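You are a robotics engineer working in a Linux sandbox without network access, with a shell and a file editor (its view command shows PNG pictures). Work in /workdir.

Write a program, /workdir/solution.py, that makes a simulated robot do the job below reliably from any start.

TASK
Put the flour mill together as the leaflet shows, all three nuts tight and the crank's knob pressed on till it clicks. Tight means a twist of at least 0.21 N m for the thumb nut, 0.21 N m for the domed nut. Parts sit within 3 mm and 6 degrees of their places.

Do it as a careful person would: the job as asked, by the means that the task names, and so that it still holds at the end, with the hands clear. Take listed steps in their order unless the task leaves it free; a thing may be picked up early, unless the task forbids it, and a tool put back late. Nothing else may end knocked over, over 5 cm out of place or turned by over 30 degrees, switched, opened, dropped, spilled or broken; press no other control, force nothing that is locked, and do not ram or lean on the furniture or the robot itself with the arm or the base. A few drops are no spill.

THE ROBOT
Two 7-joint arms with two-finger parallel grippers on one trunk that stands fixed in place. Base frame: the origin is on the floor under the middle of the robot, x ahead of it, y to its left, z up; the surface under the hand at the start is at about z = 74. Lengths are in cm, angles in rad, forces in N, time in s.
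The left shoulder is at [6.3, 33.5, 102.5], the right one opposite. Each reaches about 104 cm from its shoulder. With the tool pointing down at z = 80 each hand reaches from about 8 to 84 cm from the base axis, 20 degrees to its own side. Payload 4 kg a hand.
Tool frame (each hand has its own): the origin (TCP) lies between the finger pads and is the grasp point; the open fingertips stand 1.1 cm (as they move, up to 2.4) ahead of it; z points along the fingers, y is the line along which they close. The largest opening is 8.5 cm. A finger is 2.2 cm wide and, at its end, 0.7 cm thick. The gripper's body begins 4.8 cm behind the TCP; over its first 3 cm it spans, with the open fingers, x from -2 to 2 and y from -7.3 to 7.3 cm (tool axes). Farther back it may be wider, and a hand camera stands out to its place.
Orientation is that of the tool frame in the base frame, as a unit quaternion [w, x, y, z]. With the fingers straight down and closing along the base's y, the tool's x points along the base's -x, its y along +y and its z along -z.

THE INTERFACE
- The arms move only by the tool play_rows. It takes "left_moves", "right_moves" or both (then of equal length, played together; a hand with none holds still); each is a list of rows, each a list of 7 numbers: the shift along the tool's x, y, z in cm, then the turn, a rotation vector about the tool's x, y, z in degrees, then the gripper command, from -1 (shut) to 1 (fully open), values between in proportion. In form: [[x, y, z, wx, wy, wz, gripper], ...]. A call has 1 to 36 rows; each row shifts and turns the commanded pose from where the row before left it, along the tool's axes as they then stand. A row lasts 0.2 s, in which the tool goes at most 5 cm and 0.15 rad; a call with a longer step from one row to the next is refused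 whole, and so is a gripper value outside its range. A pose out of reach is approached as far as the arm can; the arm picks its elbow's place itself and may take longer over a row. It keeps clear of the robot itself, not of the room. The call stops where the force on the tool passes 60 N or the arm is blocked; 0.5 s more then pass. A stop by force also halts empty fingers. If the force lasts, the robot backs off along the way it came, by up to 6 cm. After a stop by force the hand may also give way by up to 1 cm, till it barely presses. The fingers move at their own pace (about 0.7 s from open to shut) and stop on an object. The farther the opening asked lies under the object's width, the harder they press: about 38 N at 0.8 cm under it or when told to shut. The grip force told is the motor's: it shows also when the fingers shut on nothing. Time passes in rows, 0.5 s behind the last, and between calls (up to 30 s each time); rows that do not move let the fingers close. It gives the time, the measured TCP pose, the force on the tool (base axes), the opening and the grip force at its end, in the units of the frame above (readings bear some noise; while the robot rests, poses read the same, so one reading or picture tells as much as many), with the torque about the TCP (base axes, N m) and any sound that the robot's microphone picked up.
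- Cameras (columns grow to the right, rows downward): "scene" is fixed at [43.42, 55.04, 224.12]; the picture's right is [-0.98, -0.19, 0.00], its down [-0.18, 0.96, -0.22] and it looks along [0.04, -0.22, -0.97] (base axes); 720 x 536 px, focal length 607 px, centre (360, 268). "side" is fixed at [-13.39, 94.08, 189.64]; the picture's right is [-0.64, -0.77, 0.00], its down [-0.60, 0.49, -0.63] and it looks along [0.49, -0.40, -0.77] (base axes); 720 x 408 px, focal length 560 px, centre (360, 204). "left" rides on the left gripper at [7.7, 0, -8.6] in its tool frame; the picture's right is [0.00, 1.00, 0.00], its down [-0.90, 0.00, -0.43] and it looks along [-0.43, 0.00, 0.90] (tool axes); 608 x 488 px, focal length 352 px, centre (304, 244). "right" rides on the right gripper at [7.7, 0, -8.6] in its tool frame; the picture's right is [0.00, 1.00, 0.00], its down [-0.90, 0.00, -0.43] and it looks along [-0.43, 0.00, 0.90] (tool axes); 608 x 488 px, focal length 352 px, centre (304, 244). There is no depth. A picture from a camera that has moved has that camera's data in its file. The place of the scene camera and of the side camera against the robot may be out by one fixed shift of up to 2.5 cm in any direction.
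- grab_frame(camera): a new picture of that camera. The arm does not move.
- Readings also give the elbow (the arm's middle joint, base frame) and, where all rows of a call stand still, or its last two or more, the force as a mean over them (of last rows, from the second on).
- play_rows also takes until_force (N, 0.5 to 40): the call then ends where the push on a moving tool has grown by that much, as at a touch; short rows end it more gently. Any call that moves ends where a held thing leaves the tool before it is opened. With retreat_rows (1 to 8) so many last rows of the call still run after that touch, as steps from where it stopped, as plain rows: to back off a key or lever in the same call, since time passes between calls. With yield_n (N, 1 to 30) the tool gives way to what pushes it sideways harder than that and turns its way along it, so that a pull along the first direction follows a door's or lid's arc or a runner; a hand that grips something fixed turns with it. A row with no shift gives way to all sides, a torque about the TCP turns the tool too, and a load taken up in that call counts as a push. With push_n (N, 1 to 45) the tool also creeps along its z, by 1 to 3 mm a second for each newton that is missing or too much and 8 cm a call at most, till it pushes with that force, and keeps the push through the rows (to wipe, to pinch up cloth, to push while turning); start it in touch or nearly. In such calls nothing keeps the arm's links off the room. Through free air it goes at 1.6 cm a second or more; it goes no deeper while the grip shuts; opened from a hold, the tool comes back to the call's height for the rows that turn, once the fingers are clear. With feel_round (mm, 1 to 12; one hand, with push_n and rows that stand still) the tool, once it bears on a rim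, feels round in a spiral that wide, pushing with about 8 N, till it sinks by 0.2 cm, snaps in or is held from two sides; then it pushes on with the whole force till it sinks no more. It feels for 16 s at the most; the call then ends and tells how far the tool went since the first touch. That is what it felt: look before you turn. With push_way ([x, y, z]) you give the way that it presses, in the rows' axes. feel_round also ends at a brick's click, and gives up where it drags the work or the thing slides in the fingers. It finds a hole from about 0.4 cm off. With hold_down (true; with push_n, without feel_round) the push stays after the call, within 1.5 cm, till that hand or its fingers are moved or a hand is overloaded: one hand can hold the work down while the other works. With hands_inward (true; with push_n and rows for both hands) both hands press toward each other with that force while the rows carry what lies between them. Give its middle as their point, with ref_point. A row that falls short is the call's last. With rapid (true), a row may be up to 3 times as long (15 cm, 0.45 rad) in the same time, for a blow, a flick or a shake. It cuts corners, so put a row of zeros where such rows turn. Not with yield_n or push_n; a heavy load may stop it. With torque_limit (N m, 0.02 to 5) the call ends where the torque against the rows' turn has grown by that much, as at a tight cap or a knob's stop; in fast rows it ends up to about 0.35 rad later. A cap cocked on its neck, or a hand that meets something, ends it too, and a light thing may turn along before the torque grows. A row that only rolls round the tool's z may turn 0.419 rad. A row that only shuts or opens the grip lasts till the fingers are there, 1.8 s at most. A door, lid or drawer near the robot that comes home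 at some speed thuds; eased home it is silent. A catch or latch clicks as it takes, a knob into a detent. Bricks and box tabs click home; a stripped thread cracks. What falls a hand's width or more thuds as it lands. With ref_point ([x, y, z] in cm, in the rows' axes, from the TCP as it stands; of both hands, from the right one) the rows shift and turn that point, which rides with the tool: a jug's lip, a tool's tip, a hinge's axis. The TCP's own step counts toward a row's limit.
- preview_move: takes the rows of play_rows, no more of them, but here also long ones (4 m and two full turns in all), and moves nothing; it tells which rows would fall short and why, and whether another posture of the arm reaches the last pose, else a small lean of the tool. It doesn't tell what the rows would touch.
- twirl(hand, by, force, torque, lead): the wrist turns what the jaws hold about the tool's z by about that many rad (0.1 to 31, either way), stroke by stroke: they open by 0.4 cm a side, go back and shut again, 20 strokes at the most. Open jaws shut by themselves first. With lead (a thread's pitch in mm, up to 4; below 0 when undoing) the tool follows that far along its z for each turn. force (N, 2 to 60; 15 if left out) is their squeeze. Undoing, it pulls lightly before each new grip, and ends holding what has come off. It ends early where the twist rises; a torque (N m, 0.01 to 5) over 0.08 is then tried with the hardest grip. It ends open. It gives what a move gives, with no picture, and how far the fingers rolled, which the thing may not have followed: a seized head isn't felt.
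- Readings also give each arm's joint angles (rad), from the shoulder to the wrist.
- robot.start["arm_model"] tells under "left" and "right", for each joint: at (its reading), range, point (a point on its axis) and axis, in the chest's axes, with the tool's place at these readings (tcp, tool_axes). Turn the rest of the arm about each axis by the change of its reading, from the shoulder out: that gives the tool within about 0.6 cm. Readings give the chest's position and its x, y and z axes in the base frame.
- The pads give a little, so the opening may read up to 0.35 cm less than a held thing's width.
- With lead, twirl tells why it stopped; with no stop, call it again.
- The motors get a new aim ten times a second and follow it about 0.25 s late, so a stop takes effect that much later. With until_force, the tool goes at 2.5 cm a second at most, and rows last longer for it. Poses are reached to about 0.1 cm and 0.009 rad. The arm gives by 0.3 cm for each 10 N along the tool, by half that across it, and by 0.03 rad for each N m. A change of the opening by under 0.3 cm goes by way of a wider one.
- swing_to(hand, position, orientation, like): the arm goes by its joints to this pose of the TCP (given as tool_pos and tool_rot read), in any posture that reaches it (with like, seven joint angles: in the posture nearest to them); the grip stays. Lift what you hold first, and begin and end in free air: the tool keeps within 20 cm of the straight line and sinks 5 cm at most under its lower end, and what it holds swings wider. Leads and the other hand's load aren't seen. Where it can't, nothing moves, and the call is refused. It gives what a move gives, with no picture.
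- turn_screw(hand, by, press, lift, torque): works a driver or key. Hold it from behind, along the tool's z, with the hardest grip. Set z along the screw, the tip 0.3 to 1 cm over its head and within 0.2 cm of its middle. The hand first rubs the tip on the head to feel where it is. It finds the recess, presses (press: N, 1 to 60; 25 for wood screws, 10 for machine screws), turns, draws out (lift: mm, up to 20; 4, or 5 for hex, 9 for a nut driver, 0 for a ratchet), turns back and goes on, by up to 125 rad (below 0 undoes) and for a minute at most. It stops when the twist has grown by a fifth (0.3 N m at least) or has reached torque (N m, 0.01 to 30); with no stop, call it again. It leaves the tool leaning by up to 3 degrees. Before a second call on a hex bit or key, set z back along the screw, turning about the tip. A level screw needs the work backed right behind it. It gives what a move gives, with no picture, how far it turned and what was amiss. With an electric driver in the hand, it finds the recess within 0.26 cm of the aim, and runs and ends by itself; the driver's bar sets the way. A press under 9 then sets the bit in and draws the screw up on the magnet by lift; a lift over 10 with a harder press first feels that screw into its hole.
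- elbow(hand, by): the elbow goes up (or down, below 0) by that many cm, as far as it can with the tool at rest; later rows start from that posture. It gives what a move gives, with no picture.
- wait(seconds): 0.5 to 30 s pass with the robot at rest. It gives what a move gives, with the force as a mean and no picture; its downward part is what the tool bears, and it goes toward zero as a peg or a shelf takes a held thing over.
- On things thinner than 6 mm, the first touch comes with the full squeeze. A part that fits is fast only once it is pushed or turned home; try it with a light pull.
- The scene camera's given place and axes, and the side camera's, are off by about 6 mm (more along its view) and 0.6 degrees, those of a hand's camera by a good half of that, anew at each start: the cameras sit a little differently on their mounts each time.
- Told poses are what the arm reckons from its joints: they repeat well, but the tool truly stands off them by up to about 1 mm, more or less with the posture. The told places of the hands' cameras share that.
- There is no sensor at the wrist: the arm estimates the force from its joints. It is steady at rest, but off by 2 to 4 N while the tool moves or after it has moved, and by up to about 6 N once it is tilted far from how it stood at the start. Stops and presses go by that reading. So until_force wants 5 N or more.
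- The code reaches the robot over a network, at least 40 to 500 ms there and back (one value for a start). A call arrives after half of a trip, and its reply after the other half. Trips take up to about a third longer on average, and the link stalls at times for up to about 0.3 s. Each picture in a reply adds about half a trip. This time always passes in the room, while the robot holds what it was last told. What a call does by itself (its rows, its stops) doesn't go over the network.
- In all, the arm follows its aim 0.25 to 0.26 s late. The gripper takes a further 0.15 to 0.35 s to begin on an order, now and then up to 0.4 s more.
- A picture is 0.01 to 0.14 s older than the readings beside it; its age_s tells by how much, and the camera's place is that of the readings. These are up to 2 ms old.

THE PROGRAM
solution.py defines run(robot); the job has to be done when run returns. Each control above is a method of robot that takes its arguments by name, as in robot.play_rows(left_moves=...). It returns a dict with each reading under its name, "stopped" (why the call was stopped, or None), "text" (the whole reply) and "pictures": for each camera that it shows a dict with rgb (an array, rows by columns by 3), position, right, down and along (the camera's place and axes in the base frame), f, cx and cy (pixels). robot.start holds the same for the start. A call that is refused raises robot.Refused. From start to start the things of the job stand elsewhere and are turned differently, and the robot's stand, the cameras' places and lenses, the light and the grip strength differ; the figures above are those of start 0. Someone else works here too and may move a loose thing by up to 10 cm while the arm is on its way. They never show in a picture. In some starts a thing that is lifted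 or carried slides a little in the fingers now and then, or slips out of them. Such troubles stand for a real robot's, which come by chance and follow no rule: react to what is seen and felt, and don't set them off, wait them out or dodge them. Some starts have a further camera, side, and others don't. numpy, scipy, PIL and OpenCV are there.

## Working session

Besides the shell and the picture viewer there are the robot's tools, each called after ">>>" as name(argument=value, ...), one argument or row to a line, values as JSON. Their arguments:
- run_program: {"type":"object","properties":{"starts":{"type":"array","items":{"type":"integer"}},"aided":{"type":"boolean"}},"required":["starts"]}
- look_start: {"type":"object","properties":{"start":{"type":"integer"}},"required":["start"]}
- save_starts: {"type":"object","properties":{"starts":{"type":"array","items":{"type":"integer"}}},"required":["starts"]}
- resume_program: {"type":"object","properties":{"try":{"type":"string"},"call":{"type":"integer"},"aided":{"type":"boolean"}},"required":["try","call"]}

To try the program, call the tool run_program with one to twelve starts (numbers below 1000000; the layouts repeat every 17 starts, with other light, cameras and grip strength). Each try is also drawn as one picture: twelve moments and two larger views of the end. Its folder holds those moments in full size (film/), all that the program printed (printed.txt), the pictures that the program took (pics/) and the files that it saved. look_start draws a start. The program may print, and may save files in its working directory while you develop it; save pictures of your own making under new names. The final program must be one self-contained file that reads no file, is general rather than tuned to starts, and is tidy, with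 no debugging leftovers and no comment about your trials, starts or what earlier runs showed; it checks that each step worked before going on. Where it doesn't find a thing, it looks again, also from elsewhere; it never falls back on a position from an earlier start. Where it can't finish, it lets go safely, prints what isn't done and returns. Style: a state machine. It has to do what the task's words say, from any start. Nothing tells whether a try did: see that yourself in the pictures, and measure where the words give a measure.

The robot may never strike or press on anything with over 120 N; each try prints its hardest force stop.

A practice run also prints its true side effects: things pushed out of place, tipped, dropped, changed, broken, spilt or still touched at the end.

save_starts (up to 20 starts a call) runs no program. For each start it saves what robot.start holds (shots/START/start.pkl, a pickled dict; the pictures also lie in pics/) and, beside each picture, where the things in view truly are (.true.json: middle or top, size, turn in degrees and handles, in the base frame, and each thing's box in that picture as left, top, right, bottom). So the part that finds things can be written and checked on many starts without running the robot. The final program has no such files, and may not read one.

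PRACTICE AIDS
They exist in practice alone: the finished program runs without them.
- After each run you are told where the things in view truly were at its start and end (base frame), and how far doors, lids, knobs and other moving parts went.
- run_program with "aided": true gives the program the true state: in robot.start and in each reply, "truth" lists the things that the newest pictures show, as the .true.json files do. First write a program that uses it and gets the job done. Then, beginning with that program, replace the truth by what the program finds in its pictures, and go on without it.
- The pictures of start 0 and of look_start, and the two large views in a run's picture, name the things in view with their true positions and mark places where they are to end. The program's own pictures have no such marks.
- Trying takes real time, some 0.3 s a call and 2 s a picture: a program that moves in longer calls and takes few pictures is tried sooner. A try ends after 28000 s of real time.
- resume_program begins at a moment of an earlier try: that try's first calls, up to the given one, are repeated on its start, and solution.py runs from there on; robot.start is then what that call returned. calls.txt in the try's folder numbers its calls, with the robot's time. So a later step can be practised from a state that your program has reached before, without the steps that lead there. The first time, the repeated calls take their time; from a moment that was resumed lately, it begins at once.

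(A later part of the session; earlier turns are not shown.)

View /workdir/v/a.png

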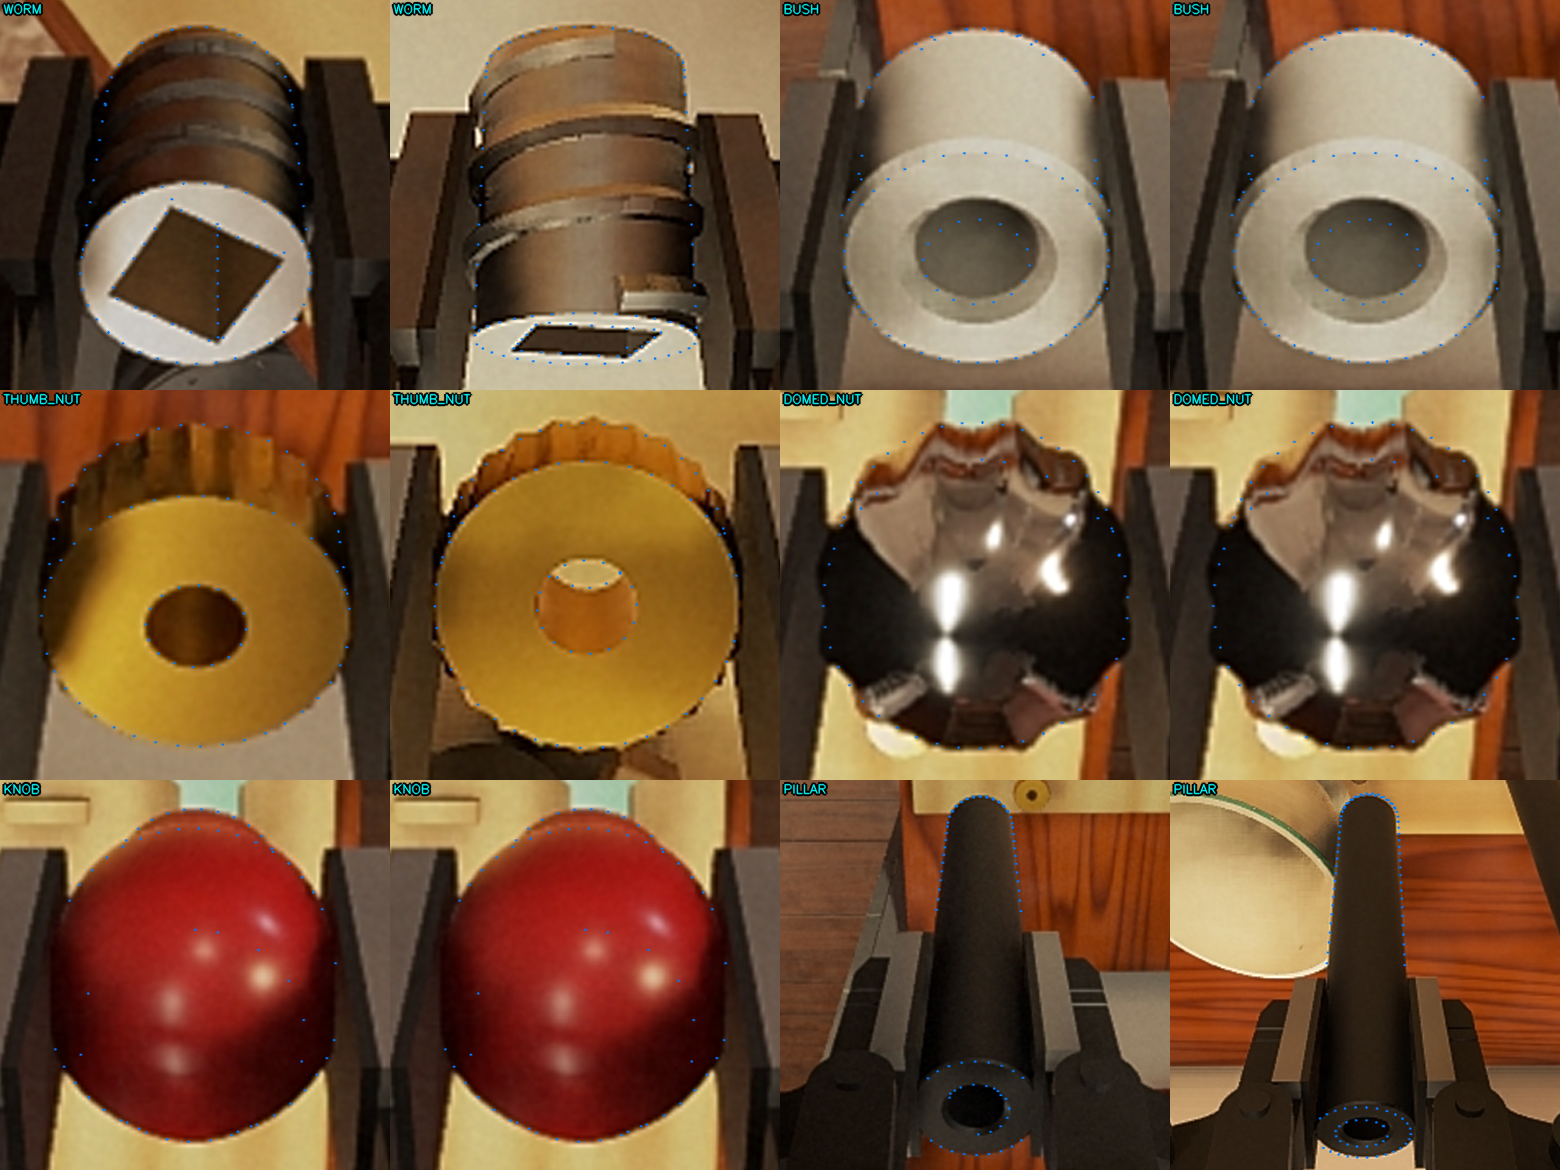

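```bash
cd /workdir && wc -l src/*.py && ls tools exp runs
```

```text
   18 src/00_head.py
  147 src/10_geometry.py
   83 src/20_chain.py
  119 src/30_shapes.py
  214 src/35_kit.py
  181 src/40_vision.py
  187 src/45_finder.py
  253 src/50_hand.py
  110 src/60_planner.py
  504 src/70_job.py
 1816 total
exp:
base.py
dbg.py
e1.py
e2.py
e3.py
e4.py
e9.py
present.py

runs:
002_start0
003_start0
004_start0
005_start0
005_start2
006_start1
006_start10
006_start11
006_start13
006_start14
006_start15
006_start3
006_start4
006_start5
006_start7
006_start8
006_start9
007_start1
007_start4
007_start5
008_start1
008_start11
008_start5
009_start9
010_start1
010_start12
010_start16
010_start3
010_start5

tools:
ba.py
build.sh
cal1.py
cal2.py
cal3.py
col.py
data.py
dims.py
dn.py
ed.py
find1.py
find2.py
find3.py
find4.py
fing.py
geo.py
joint.py
mont.py
off.py
par.sh
plan1.py
prof.py
prof2.py
rough.py
side.py
sim.py
t1.py
t2.py
t3.py
truth_all.py
vw.py
```

```bash
cd /workdir && cat src/00_head.py src/10_geometry.py src/20_chain.py src/30_shapes.py src/35_kit.py
```

```text
"""Assembles the flour mill in the order of its leaflet.

Lengths are in cm, forces in N, and angles in degrees except for joints and rotation vectors.
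Poses are 4 x 4 matrices in the robot's base frame.
"""
import copy
import itertools
from collections import namedtuple
from enum import Enum, auto
from functools import cached_property

import cv2
import numpy as np
from scipy.spatial.transform import Rotation


class Setback(Exception):
    """A step did not go as planned."""


# ---------------------------------------------------------------- poses and solids

def shift(x=0.0, y=0.0, z=0.0):
    pose = np.eye(4)
    pose[:3, 3] = x, y, z
    return pose


def twist(rotation_vector):
    pose = np.eye(4)
    pose[:3, :3] = cv2.Rodrigues(np.array(rotation_vector, float))[0]
    return pose


def turn(axis, degrees):
    return twist(np.eye(3)['xyz'.index(axis)] * np.radians(degrees))


def inverse(pose):
    result = np.eye(4)
    result[:3, :3] = pose[:3, :3].T
    result[:3, 3] = -pose[:3, :3].T @ pose[:3, 3]
    return result


def moved(pose, points):
    """The points carried by a pose, or by each of a stack of poses."""
    return np.asarray(points) @ np.swapaxes(pose[..., :3, :3], -1, -2) + (
        pose[:3, 3] if pose.ndim == 2 else pose[..., None, :3, 3])


def placed(pose, position):
    """The pose with its origin put at a position."""
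    result = pose.copy()
    result[:3, 3] = position
    return result


def unit(vectors):
    vectors = np.asarray(vectors, float)
    return vectors / (np.linalg.norm(vectors, axis=-1, keepdims=True) + 1e-12)


def rotation_between(first, second):
    """The rotation vector from one pose to another, in the axes of the first."""
    return Rotation.from_matrix(first[:3, :3].T @ second[:3, :3]).as_rotvec()


def distance(first, second):
    return float(np.linalg.norm(first[:3, 3] - second[:3, 3]))


def angle(first, second):
    """Degrees between two directions."""
    return float(np.degrees(np.arccos(np.clip(unit(first) @ unit(second), -1, 1))))


def heading(pose):
    """Degrees by which a nearly upright pose is turned about the vertical."""
    return float(np.degrees(np.arctan2(pose[1, 0] - pose[0, 1], pose[0, 0] + pose[1, 1])))


def wrapped(degrees, period=360.0):
    return (degrees + period / 2) % period - period / 2


def thinned(values, count):
    return values[np.linspace(0, len(values), min(count, len(values)), False).astype(int)]


def line(first, second):
    """Points every 1.5 cm or less from one point to another."""
    return np.linspace(first, second, 2 + int(np.linalg.norm(second - first) / 1.5))


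def blend(first, second, share):
    position = first[:3, 3] + share * (second[:3, 3] - first[:3, 3])
    return placed(first @ twist(share * rotation_between(first, second)), position)


UP = np.array([0.0, 0.0, 1.0])


def aim(yaw, lean):
    """A tool pointing down and leant toward the heading yaw, its camera on top."""
    return turn('z', yaw) @ turn('x', 180) @ turn('y', lean)


class Solid:
    """A box, or a cylinder along z, given by its pose and half sizes."""

    def __init__(self, pose, half, is_round=False):
        self.pose, self.half, self.is_round = pose, np.array(half, float), is_round
        self.bulk = float(np.linalg.norm(half))

    def at(self, pose):
        return Solid(pose @ self.pose, self.half, self.is_round)

    def gap(self, points):
        """Signed distances from points to the surface."""
        x, y, z = np.moveaxis((points - self.pose[:3, 3]) @ self.pose[:3, :3], -1, 0)
        over = [np.abs(z) - self.half[2]]
        if self.is_round:
            over.append(np.hypot(x, y) - self.half[0])
        else:
            over += [np.abs(x) - self.half[0], np.abs(y) - self.half[1]]
        over = np.array(over)
        return np.sqrt((np.maximum(over, 0) ** 2).sum(0)) + np.minimum(over.max(0), 0)

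    def hides(self, points, eye):
        """Which of the points lie behind this solid as seen from the eye."""
        start = (points - self.pose[:3, 3]) @ self.pose[:3, :3]
        ray = (eye - points) @ self.pose[:3, :3] + 1e-9
        half = self.half
        one, other = (-half - start) / ray, (half - start) / ray
        enter, leave = np.minimum(one, other), np.maximum(one, other)
        if self.is_round:
            square = (ray[:, :2] ** 2).sum(1)
            middle = -(start[:, :2] * ray[:, :2]).sum(1) / square
            spread = middle ** 2 - ((start[:, :2] ** 2).sum(1) - half[0] ** 2) / square
            spread = np.sign(spread) * np.sqrt(np.abs(spread))
            enter[:, :2], leave[:, :2] = (middle - spread)[:, None], (middle + spread)[:, None]
        return np.maximum(enter.max(1), 0) < np.minimum(leave.min(1), 1)


def box(x0, x1, y0, y1, z0, z1):
    low, high = np.array([x0, y0, z0], float), np.array([x1, y1, z1], float)
    return Solid(shift(*(low + high) / 2), np.abs(high - low) / 2)


def post(radius, z0, z1, x=0.0, y=0.0):
    return Solid(shift(x, y, (z0 + z1) / 2), [radius, radius, (z1 - z0) / 2], True)


def clearance(solids, points, radii=0.0, enough=6.0):
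    """The least gap, at most `enough`, between the solids and each set of balls."""
    flat = points.reshape(-1, 3)
    reach = enough + np.max(radii)
    low, high = flat.min(0, initial=1e9) - reach, flat.max(0, initial=-1e9) + reach
    least = np.full(points.shape[:-2], float(enough))
    for solid in solids:
        extent, centre = np.abs(solid.pose[:3, :3]) @ solid.half, solid.pose[:3, 3]
        if np.all(centre + extent > low) and np.all(centre - extent < high):
            least = np.minimum(least, (solid.gap(points) - radii).min(-1))
    return least


# ---------------------------------------------------------------- arm kinematics

class Chain:
    """The joints of one arm: where its links are, and which postures reach a pose."""

    SWIVELS = np.radians(np.arange(-70, 71, 10))

    def __init__(self, model, chest):
        self.low, self.high = np.array(model['range']).T
        self.axes, self.points = unit(model['axis']), np.array(model['point']) + chest
        self.rest = shift(*(np.array(model['tcp']) + chest))
        self.rest[:3, :3] = Rotation.from_matrix(np.array(model['tool_axes']).T).as_matrix()
        axes, points, tool = self.links(-np.array([model['at']]))
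        self.axes, self.points, self.rest = axes[0], points[0], tool[0]
        self.signs = np.sign(self.axes.sum(1))
        self.shoulder = np.r_[self.points[0, :2], self.points[1, 2]]
        self.lengths = np.diff(np.r_[self.points[1::2, 2], self.rest[2, 3]])

    def links(self, postures):
        """Joint axes, joint points and tool poses for a stack of postures."""
        frame = np.tile(np.eye(4), (len(postures), 1, 1))
        step, axes, points = frame.copy(), [], []
        for axis, point, angles in zip(self.axes, self.points, postures.T):
            axes.append(frame[:, :3, :3] @ axis)
            points.append(frame[:, :3, :3] @ point + frame[:, :3, 3])
            step[:, :3, :3] = Rotation.from_rotvec(np.outer(angles, axis)).as_matrix()
            step[:, :3, 3] = point - step[:, :3, :3] @ point
            frame = frame @ step
        return np.stack(axes, 1), np.stack(points, 1), frame @ self.rest

    def postures(self, poses):
        """Rough postures, [pose, choice, joint], over elbow swivels and both wrist flips."""
        upper, fore, hand = self.lengths
        line = poses[:, :3, 3] - hand * poses[:, :3, 2] - self.shoulder
        span = np.linalg.norm(line, axis=1)
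        bend = np.arccos(np.clip((span ** 2 - upper ** 2 - fore ** 2) / (2 * upper * fore), -1, 1))
        rise = np.arctan2(fore * np.sin(bend), upper + fore * np.cos(bend))
        along, count = unit(line), len(self.SWIVELS)
        side = unit(np.cross(UP, along))
        hinge = (np.cos(self.SWIVELS)[:, None] * side[:, None]
                 + np.sin(self.SWIVELS)[:, None] * np.cross(along, side)[:, None]).reshape(-1, 3)
        along, bend, rise = (np.repeat(value, count, 0) for value in (along, bend, rise))
        plane = np.stack([np.cross(hinge, along), hinge, along], -1)
        upper_arm = plane @ Rotation.from_rotvec(np.outer(-rise, [0, 1, 0])).as_matrix()
        forearm = plane @ Rotation.from_rotvec(np.outer(bend - rise, [0, 1, 0])).as_matrix()
        wrist = np.swapaxes(forearm, 1, 2) @ np.repeat(poses[:, :3, :3], count, 0) @ self.rest[:3, :3].T

        def roll_pitch_roll(matrix, flip):
            return [np.arctan2(flip * matrix[:, 1, 2], flip * matrix[:, 0, 2]),
                    flip * np.arccos(np.clip(matrix[:, 2, 2], -1, 1)),
                    np.arctan2(flip * matrix[:, 2, 1], -flip * matrix[:, 2, 0])]

        flips = [np.stack(roll_pitch_roll(upper_arm, 1) + [bend] + roll_pitch_roll(wrist, flip), -1)
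                 for flip in (1, -1)]
        return np.concatenate([each.reshape(len(poses), count, 7) for each in flips], 1) * self.signs

    def polished(self, posture, pose):
        """The exact posture next to a rough one."""
        for _ in range(6):
            axes, points, tool = (value[0] for value in self.links(posture[None]))
            jacobian = np.c_[np.cross(axes, tool[:3, 3] - points), 30 * axes].T
            error = np.r_[pose[:3, 3] - tool[:3, 3], 30 * tool[:3, :3] @ rotation_between(tool, pose)]
            posture = posture + jacobian.T @ np.linalg.solve(jacobian @ jacobian.T + 0.1 * np.eye(6), error)
        return posture

    def strain(self, postures, least=0.14):
        """How awkward postures are; infinite near a joint's end or a stretched elbow."""
        room = np.minimum(postures - self.low, self.high - postures)
        room[..., 3] = np.minimum(room[..., 3] + 0.07, postures[..., 3] - 0.3)
        cost = (np.maximum(0.55 - room, 0) ** 2).sum(-1) * 12
        cost += 0.6 * postures[..., 2] ** 2 + 4 * np.maximum(0.4 - np.abs(postures[..., 5]), 0)
        cost += 3 * np.maximum(0.3 - postures[..., 1], 0)
        return np.where(room.min(-1) > least, cost, np.inf)

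    def balls(self, postures):
        """Centres of balls of radius ARM_RADIUS along the links, and the tool poses."""
        _, points, tool = self.links(postures)
        shares = np.linspace(0.2, 1, 5)[:, None]
        centres = [points[:, None, a] + shares * (points[:, None, b] - points[:, None, a])
                   for a, b in ((1, 3), (3, 5), (5, 6))]
        return np.concatenate(centres, 1), tool


# ---------------------------------------------------------------- shapes and their outlines

def spaced(length, step):
    """Shares along an edge that keep off its ends."""
    count = max(2, int(round(length / step)))
    return (np.arange(count)[:, None] + 0.5) / count


class Block:
    """A box-shaped piece of a shape."""

    def __init__(self, *bounds):
        self.solids = [box(*bounds)]
        self.low, self.high = np.sort(np.reshape(bounds, (3, 2)), axis=1).T.astype(float)

    def depth(self, points):
        return np.minimum(points - self.low, self.high - points).min(-1)

    def edges(self, step):
        for corner in itertools.product(*zip(self.low, self.high)):
            for axis, length in enumerate(self.high - corner):
                if length > 0:
                    points = corner + spaced(length, step) * length * np.eye(3)[axis]
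                    yield points, np.tile(np.eye(3)[axis], (len(points), 1))

    def horizons(self, eye, step):
        return []


class Lathe:
    """A round piece of a shape, given as (height, radius) pairs from the bottom up."""

    def __init__(self, *profile, pose=np.eye(4)):
        self.heights, self.radii = np.array(profile, float).T
        self.pose, self.back = pose, inverse(pose)
        self.walls = [(*low, *high) for low, high in zip(profile, profile[1:]) if high[0] > low[0]]
        self.solids = []
        for z0, r0, z1, r1 in self.walls:
            cuts = np.linspace((z0, r0), (z1, r1), 2 + int(abs(r1 - r0) / 0.7))
            self.solids += [post(max(a[1], b[1]), a[0], b[0]).at(pose) for a, b in zip(cuts, cuts[1:])]

    def depth(self, points):
        x, y, z = np.moveaxis(moved(self.back, points), -1, 0)
        return np.minimum(np.interp(z, self.heights, self.radii) - np.hypot(x, y),
                          np.minimum(z - self.heights[0], self.heights[-1] - z))

    def edges(self, step):
        for height, radius in zip(self.heights, self.radii):
            angles = 2 * np.pi * spaced(max(2 * np.pi * radius, 16 * step), step)[:, 0]
            cos, sin = np.cos(angles), np.sin(angles)
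            yield (moved(self.pose, np.c_[radius * cos, radius * sin, height + 0 * cos]),
                   np.c_[-sin, cos, 0 * cos] @ self.pose[:3, :3].T)

    def horizons(self, eye, step):
        """The lines along which the walls curve out of sight."""
        x, y, z = moved(self.back, eye)
        for z0, r0, z1, r1 in self.walls:
            cosine = (r0 + (z - z0) * (r1 - r0) / (z1 - z0)) / (np.hypot(x, y) + 1e-9)
            if abs(cosine) < 1 and np.hypot(z1 - z0, r1 - r0) > 0.3:
                for side in np.arctan2(y, x) + np.arccos(cosine) * np.array([-1, 1]):
                    out = np.array([np.cos(side), np.sin(side), 0])
                    low, high = moved(self.pose, [r0 * out + z0 * UP, r1 * out + z1 * UP])
                    seen = np.linalg.norm(np.cross(high - low, unit(eye - low)))
                    points = low + spaced(seen, step) * (high - low)
                    yield points, np.tile(unit(high - low), (len(points), 1))


def tube(radius, z0, z1, x=0.0):
    return Lathe((z0, radius), (z1, radius), pose=shift(x))


def square(half, z0, z1):
    return Block(-half, half, -half, half, z0, z1)


class Shape:
    """Pieces less holes; tells which edges show from a given eye point."""

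    def __init__(self, pieces, holes=(), step=0.2):
        self.pieces, self.holes, self.step = pieces, holes, step
        self.solids = [solid for piece in pieces for solid in piece.solids]
        edges = [edge for piece in [*pieces, *holes] for edge in piece.edges(step)]
        points, tangents = (np.vstack(each) for each in zip(*edges))
        first = unit(np.cross(tangents, [0.31, 0.53, 0.79]))
        second = np.cross(tangents, first)
        filled = np.mean([self.inside(points + 0.05 * (np.cos(a) * first + np.sin(a) * second))
                          for a in np.arange(24) * np.pi / 12], 0)
        keep = (filled > 0.05) & (filled < 0.95)
        self.points, self.tangents = points[keep], tangents[keep]
        self.sharp = np.abs(filled[keep] - 0.5) > 0.15
        self.low, self.high = self.points.min(0), self.points.max(0)
        self.centre, self.size = (self.low + self.high) / 2, float(np.linalg.norm(self.high - self.low))
        self.march = np.r_[0.12, np.arange(0.3, min(self.size, 14), 0.27)]

    @cached_property
    def core(self):
        """Points scattered through the material."""
        points = np.random.default_rng(0).uniform(self.low, self.high, (4000, 3))
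        return points[self.inside(points, 0.08)][:150]

    def inside(self, points, margin=0.0):
        result = np.any([piece.depth(points) > margin for piece in self.pieces], 0)
        for hole in self.holes:
            result &= hole.depth(points) < -margin
        return result

    def outline(self, eye):
        """Points and tangents of the edges that the eye sees."""
        edges = [(self.points, self.tangents)]
        edges += [edge for piece in self.pieces for edge in piece.horizons(eye, self.step)]
        points, tangents = (np.vstack(each) for each in zip(*edges))
        rays = unit(eye - points)
        shown = ~self.inside(points - 0.2 * rays, 0.005)
        shown[:len(self.sharp)] |= self.sharp
        shown &= ~self.inside(points + self.march[:, None, None] * rays, 0.01).any(0)
        shown &= np.abs((rays * tangents).sum(1)) < 0.97
        return points[shown], tangents[shown]


# ---------------------------------------------------------------- the kit and the room
# In the mill's frame the origin lies on the floor under the spindle, and the drawers open toward -x.

TABLE, BOARD, PLINTH, DECK = 74.0, 75.2, 76.2, 82.22
ROD_Y, ROD_TOP, SLOT_Y, CRANK_ARM = 7.5, 96.78, 4.7, 9.5
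LEAFLET = box(0, 12, 16.5, 60, 0, 33).at(shift(8.3, 0, TABLE) @ turn('y', 16))
LEAFLET_FOOT = box(8.5, 28, 16.8, 60, 70, 75)
ROOM = [box(-23.8, 28, -60, 60, 60, TABLE), box(27.5, 60, -150, 150, 0, 250), box(-30, 28, -150, -61, 0, 90.5),
        box(-20, 28, -150, -64, 0, 95), box(-130, -50, 29, 100, 0, 162), box(-130, 28, 88, 150, 0, 250),
        LEAFLET, LEAFLET_FOOT]
TRAY = Block(-21.48, 7.36, -43.87, 43.87, TABLE, BOARD)
STAND = Block(0.52, 4.9, -19.37, -14.98, BOARD, 77.37)
BASE = [Block(-6.53, 6.53, -9.98, 9.98, 79.75, DECK), Block(-6.3, 6.3, -9.73, 9.73, PLINTH - 0.1, 79.75),
        Block(-8.74, 6.3, -9.93, 9.93, BOARD, PLINTH - 0.1)]
RESTS = [Block(x0, x1, y - 0.5, y + 0.5, BOARD, 76) for x0, x1, rows
         in ((-11.9, -8.3, (-19, -25)), (-18.8, -14.4, (-23.5, -32.5))) for y in rows]
PEGS = [post(0.45, BOARD, 76.4, x, -39) for x in (2.7, -4)]
RODS = [Lathe((DECK, 0.387), (95.05, 0.387), (95.05, 0.314), (ROD_TOP, 0.314), pose=shift(y=y))
        for y in (ROD_Y, -ROD_Y)]
OPENINGS = [tube(1, 80, DECK)] + [Block(-6.3, 4, y - 2.9, y + 2.9, PLINTH - 0.1, 79.75) for y in (SLOT_Y, -SLOT_Y)]
BODY = Shape([*BASE, *RODS], OPENINGS, 0.5)
MILL = Shape([*BASE, *RODS, TRAY, STAND], OPENINGS, 0.7)
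HOLE = Shape([Block(-6.53, 6.53, -9.98, 9.98, -2.4, 0)], [tube(1, -2.2, 0)], 0.3)
ROD_TIP = Shape([Lathe((-5, 0.387), (-1.73, 0.387), (-1.73, 0.314), (0, 0.314))], step=0.1)
SUPPORTS = [TRAY, *RESTS, STAND, BASE[2], BASE[0]]


def ground_level(points):
    """The height of what a loose part would rest on, at points in the mill's frame."""
    level = np.full(len(points), TABLE, np.float32)
    for block in SUPPORTS:
        level[np.all((points[:, :2] > block.low[:2]) & (points[:, :2] < block.high[:2]), 1)] = block.high[2]
    return level


def tip_reach(opening):
    """How far the fingertips stand ahead of the TCP."""
    return float(np.sqrt(5.715 ** 2 - (opening / 2 - 0.49) ** 2) - 3.27)


# The tool's pose in the part's frame. Grasps of one family differ only by their spin about the part's axis.
Grasp = namedtuple('Grasp', 'tool width cost family spin')

# Colours, as lowest and highest (hue in degrees, saturation, value).
GLARE = [((-30, 0, 0.8), (330, 0.25, 1))]
PINE = [((33, 0.25, 0.55), (58, 0.72, 1))]
MAHOGANY = [((10, 0.7, 0.15), (27, 1, 1))]
WOOD = [((22, 0, 0), (60, 0.95, 1))]
DARK = [((22, 0, 0), (330, 0.85, 0.45)), ((-30, 0, 0), (330, 0.45, 0.75))]
GREEN = [((55, 0, 0), (330, 1, 1)), ((35, 0, 0), (55, 0.8, 0.6))]
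WHITE = [((-30, 0, 0.55), (330, 0.33, 1)), ((27, 0, 0), (38, 0.5, 1))]
STEEL = [((-30, 0, 0), (330, 0.3, 1)), ((18, 0, 0), (40, 0.5, 1)), ((22, 0, 0), (36, 0.72, 0.65))]
BRONZE = [((19, 0.75, 0), (38, 1, 1)), ((30, 0.4, 0.9), (45, 1, 1))] + GLARE
BRASS = [((27, 0.72, 0), (60, 1, 1)), ((47, 0.2, 0.7), (62, 1, 1))] + GLARE
BRICK = [((8, 0.5, 0), (18.5, 0.88, 1))]
RED = [((-15, 0.4, 0), (12, 1, 1))]


class Grip:
    """A place where the pads can take a part: from the heights `low` up, or from `high` down if it is inverted.

    The tool's heading is one of `yaws` at the spot `at`, and the whole may be spun about the part's axis.
    """

    ALL_ROUND = range(0, 360, 15)

    def __init__(self, width, low, high=None, at=(0, 0), yaws=(0,), spins=ALL_ROUND,
                 leans=(-35, -15, 0, 15, 25, 35, 55, 70), depths=(1.15, 0.45), cost=0.0, frame=np.eye(4)):
        self.width, self.grasps = width, []
        ends = [shift(z=low)] + ([] if high is None else [shift(z=high) @ turn('x', 180)])
        for (side, end), yaw, lean, depth in itertools.product(enumerate(ends), yaws, leans, depths):
            if lean == 0 and depth != depths[0]:
                continue
            rise = depth * np.cos(np.radians(lean)) + 1.1 * abs(np.sin(np.radians(lean)))
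            tool = frame @ shift(*at) @ end @ shift(z=rise) @ aim(yaw, lean) @ shift(z=depth - tip_reach(width))
            price = cost + abs(lean) / 100 + 1.5 * (depth != depths[0])
            self.grasps += [Grasp(turn('z', spin) @ tool, width, price, (self, side, yaw, lean, depth), spin)
                            for spin in spins]


def flats(width, low, high=None, x=0.0, spins=(0,), **options):
    """A grip across two faces that run along x."""
    return Grip(width, low, high, (x, 0), (0, 180), spins, **{'depths': (1.15,), **options})


def ends(length):
    """Grips from end to end, to pull a lying part out of a tight spot."""
    return [Grip(length, low, yaws=(90, 270), leans=(0,), cost=4 + 2 * low, frame=shift(z=length / 2) @ turn('y', -90))
            for low in (-0.7, 0.05)]


class Kind:
    """A sort of part. Its origin lies in its foot, and z is up as it sits in the mill.

    period: the turn about z after which it looks the same, 0 if it is round
    lying: the turns that lay it on its side; reversible: whether it is the same upside down
    mark: points and their colour that tell it from a lookalike, if that is not simply its whole body
    """

    def __init__(self, name, colour, shape, grips, period=0, lying=(turn('y', 90),), reversible=False, mark=None):
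        self.name, self.colour, self.shape, self.mark = name, colour, shape, mark or (shape.core, colour)
        self.grasps = [grasp for grip in grips for grasp in grip.grasps]
        self.period, self.lying, self.reversible = period, lying, reversible


ON_EITHER_SIDE = turn('x', 90), turn('x', -90)
DRAWER = Kind(
    'drawer', WOOD,
    Shape([Block(-3.46, 5.75, -2.78, 2.78, 0, 3.1), Block(-3.96, -3.46, -2.8, 2.8, 0, 3.5),
           Lathe((0, 0.47), (0.95, 0.47), (0.95, 0.88), (1.8, 0.88), pose=shift(-3.96, 0, 1.92) @ turn('y', -90))],
          [Block(-3.46, 5.38, -2.4, 2.4, 0.44, 3.1)], 0.4),
    [flats(5.6, 1.0, x=-2.3), flats(5.6, 1.7, x=-2.3, cost=1), flats(5.6, 1.0, 2.5, x=2, cost=1),
     *(Grip(0.45, 1.5, at=(0.5, y), yaws=(0, 180), spins=(0,), depths=(1.15,), cost=2) for y in (2.59, -2.59))],
    360, ON_EITHER_SIDE, mark=(np.array([[x, y, 2.4] for x in (-5.5, -5.2) for y in (-0.4, 0, 0.4)]), WHITE))
BEARING = Kind(
    'bearing', BRONZE, Shape([Lathe((0, 0.96), (1.58, 0.96), (1.58, 1.56), (2.38, 1.56))], [tube(0.73, 0, 2.38)]),
    [Grip(3.15, 1.72, 2.25), Grip(3.15, 0.6, cost=1)], lying=(turn('y', 68),))
SPINDLE = Kind(
    'spindle', STEEL,
    Shape([Lathe((0, 0.57), (2.15, 0.57), (2.15, 1.11), (2.55, 1.11)), square(0.575, 2.55, 7.02),
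           tube(0.58, 7.02, 16.64), square(0.41, 16.64, 17.68), tube(0.315, 17.68, 19.15)], step=0.25),
    [Grip(1.15, 13.2, depths=(1.5,)), Grip(1.15, 8, leans=(-35, 55), depths=(-0.45, -1.0), cost=2)],
    90, (turn('y', 92),))
LOWER_STONE = Kind(
    'lower millstone', BRICK, Shape([tube(2.4, 0, 1.78)], [square(0.62, 0, 1.78)]), [Grip(4.7, 0.2, 1.6)], 90)
WORM = Kind(
    'feed worm', STEEL, Shape([tube(1.18, 0, 2.98)], [square(0.61, 0, 2.98)]), [Grip(2.4, 0.4, 2.6), *ends(3)],
    90, reversible=True)
UPPER_STONE = Kind(
    'upper millstone', DARK, Shape([tube(2.39, 0, 1.54)], [tube(1.48, 0, 1.54)]), [Grip(4.8, 0.2, 1.4)],
    reversible=True)
CASE = Kind(
    'stone case', GREEN, Shape([tube(2.93, 0, 5.45)], [tube(2.49, 0, 5.45)], 0.3), [Grip(5.8, 2.3, 3.2), *ends(5.5)],
    reversible=True)
HOPPER = Kind(
    'hopper', WOOD,
    Shape([Lathe((0, 2.45), (0.5, 2.45), (0.5, 2.92), (0.9, 2.92), (0.9, 2.05), (5.6, 4.35), (7, 4.52))],
          [Lathe((0, 1.68), (0.9, 1.68), (5.7, 4.05), (7, 4.25))], 0.35),
    [Grip(0.3, 5.5, at=(0, 4.33), yaws=(0, 180), depths=(1.15,))], lying=(turn('y', 72),))
PILLAR = Kind(
    'pillar', DARK, Shape([tube(0.97, 0, 11.78)], [tube(0.46, 0, 11.78)], 0.3),
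    [Grip(2.0, 8.2, depths=(1.5,)), Grip(2.0, 6, 5.8, leans=(-35, 55), depths=(0.15, -0.25), cost=2)], reversible=True)
BRIDGE = Kind(
    'bridge bar', GREEN + GLARE,
    Shape([Block(-ROD_Y, ROD_Y, -1.11, 1.11, 0, 0.95), tube(2, 0, 0.95)] + [tube(1.4, 0, 0.95, x) for x in (ROD_Y, -ROD_Y)],
          [tube(1, 0, 0.95)] + [tube(0.43, 0, 0.95, x) for x in (ROD_Y, -ROD_Y)], 0.3),
    [flats(4.0, -0.3, leans=(0,)), flats(2.2, 0.15, x=3.3, spins=(0, 180), cost=-0.5)], 180, (), True)
BUSH = Kind(
    'bush', WHITE, Shape([Lathe((0, 0.96), (0.9, 0.96), (0.9, 1.4), (3.05, 1.4))], [tube(0.6, 0, 3.05)]),
    [Grip(2.75, 1.15, 2.85), *ends(3.1)])
THUMB_NUT = Kind(
    'thumb nut', BRASS, Shape([Lathe((0, 0.65), (0.3, 0.65), (0.3, 1.33), (1.38, 1.33))], [tube(0.38, 0, 1.38)]),
    [Grip(2.75, 0.2, 1.2), *ends(1.4)])
CRANK = Kind(
    'crank', DARK,
    Shape([Block(0, CRANK_ARM, -0.8, 0.8, 0, 1.17), tube(1.29, 0, 1.17), tube(1.09, 0, 1.17, CRANK_ARM),
           tube(0.32, 1.17, 3.56, CRANK_ARM)], [square(0.44, 0, 1.17)], 0.25),
    [flats(1.65, 0.15, x=4.0), flats(1.55, 0.15, x=6.5, cost=1), Grip(2.5, 0.15, 1.0, cost=2.5),
     Grip(0.64, 1.35, at=(CRANK_ARM, 0), yaws=(90, 270), spins=(0,), depths=(0.3, 0), leans=(-35, 55), cost=3)],
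    360, ON_EITHER_SIDE)
DOMED_NUT = Kind(
    'domed nut', STEEL,
    Shape([Lathe((0, 0.85), (0.3, 0.85), (0.3, 1.3), (1.63, 1.28), (2.2, 0.01))], [tube(0.33, 0, 1.4)]),
    [Grip(2.75, 0.25, 1.95), *ends(2.2)])
KNOB = Kind(
    'knob', RED, Shape([Lathe((0, 1.05), (0.9, 1.05), (2.2, 1.44), (3.2, 1.44), (4.0, 1.0), (4.25, 0.01))]),
    [Grip(2.9, 1.2, 4.0), *ends(4.3)], lying=(turn('y', 90), turn('y', 79)))
NUTS = THUMB_NUT, DOMED_NUT
KEYED = LOWER_STONE, WORM, CRANK


class Part:
    """One step of the leaflet. The part goes to its seat against the direction `way`, over the length `stroke`."""

    def __init__(self, kind, seat, mouth, way=UP):
        self.kind, self.seat, self.way = kind, seat, np.array(way, float)
        self.stroke = mouth - seat[:3, 3] @ self.way
        self.on_spindle = mouth == SPINDLE_TOP
        clear = self.way * (self.stroke + 1)
        self.lane = np.vstack([line(0 * UP, clear), line(clear, clear + (5 - 3.5 * self.way[2]) * UP)])
        self.pose = self.last_seen = None
        self.fitted, self.setbacks, self.moves = False, 0, 0

    @property
    def solids(self):
        return [] if self.pose is None else [solid.at(self.pose) for solid in self.kind.shape.solids]

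    @property
    def centre(self):
        return moved(self.pose, self.kind.shape.centre)


SPINDLE_TOP, SHOULDER, DRAWER_AJAR = 100.2, 97.67, 4.55


def leaflet():
    """The parts in the order in which they go on."""
    return [*(Part(DRAWER, shift(-2.35 - DRAWER_AJAR, y, PLINTH), 12.3, (-1, 0, 0)) for y in (SLOT_Y, -SLOT_Y)),
            Part(BEARING, shift(z=80.62), DECK),
            Part(SPINDLE, shift(z=80.85), 83.0),
            Part(LOWER_STONE, shift(z=83.58), SPINDLE_TOP),
            Part(WORM, shift(z=85.38), SPINDLE_TOP),
            Part(UPPER_STONE, shift(z=85.38), SPINDLE_TOP),
            Part(CASE, shift(z=DECK), SPINDLE_TOP),
            Part(HOPPER, shift(z=87.2), SPINDLE_TOP),
            *(Part(PILLAR, shift(0, y, DECK), ROD_TOP) for y in (ROD_Y, -ROD_Y)),
            Part(BRIDGE, shift(z=94.0) @ turn('z', 90), SPINDLE_TOP),
            Part(BUSH, shift(z=94.1), SPINDLE_TOP),
            *(Part(THUMB_NUT, shift(0, y, 95.0), ROD_TOP) for y in (ROD_Y, -ROD_Y)),
            Part(CRANK, shift(z=SHOULDER) @ turn('z', -90), SPINDLE_TOP),
            Part(DOMED_NUT, shift(z=98.85), SPINDLE_TOP),
            Part(KNOB, shift(0, -CRANK_ARM, 98.85), 101.25)]
```

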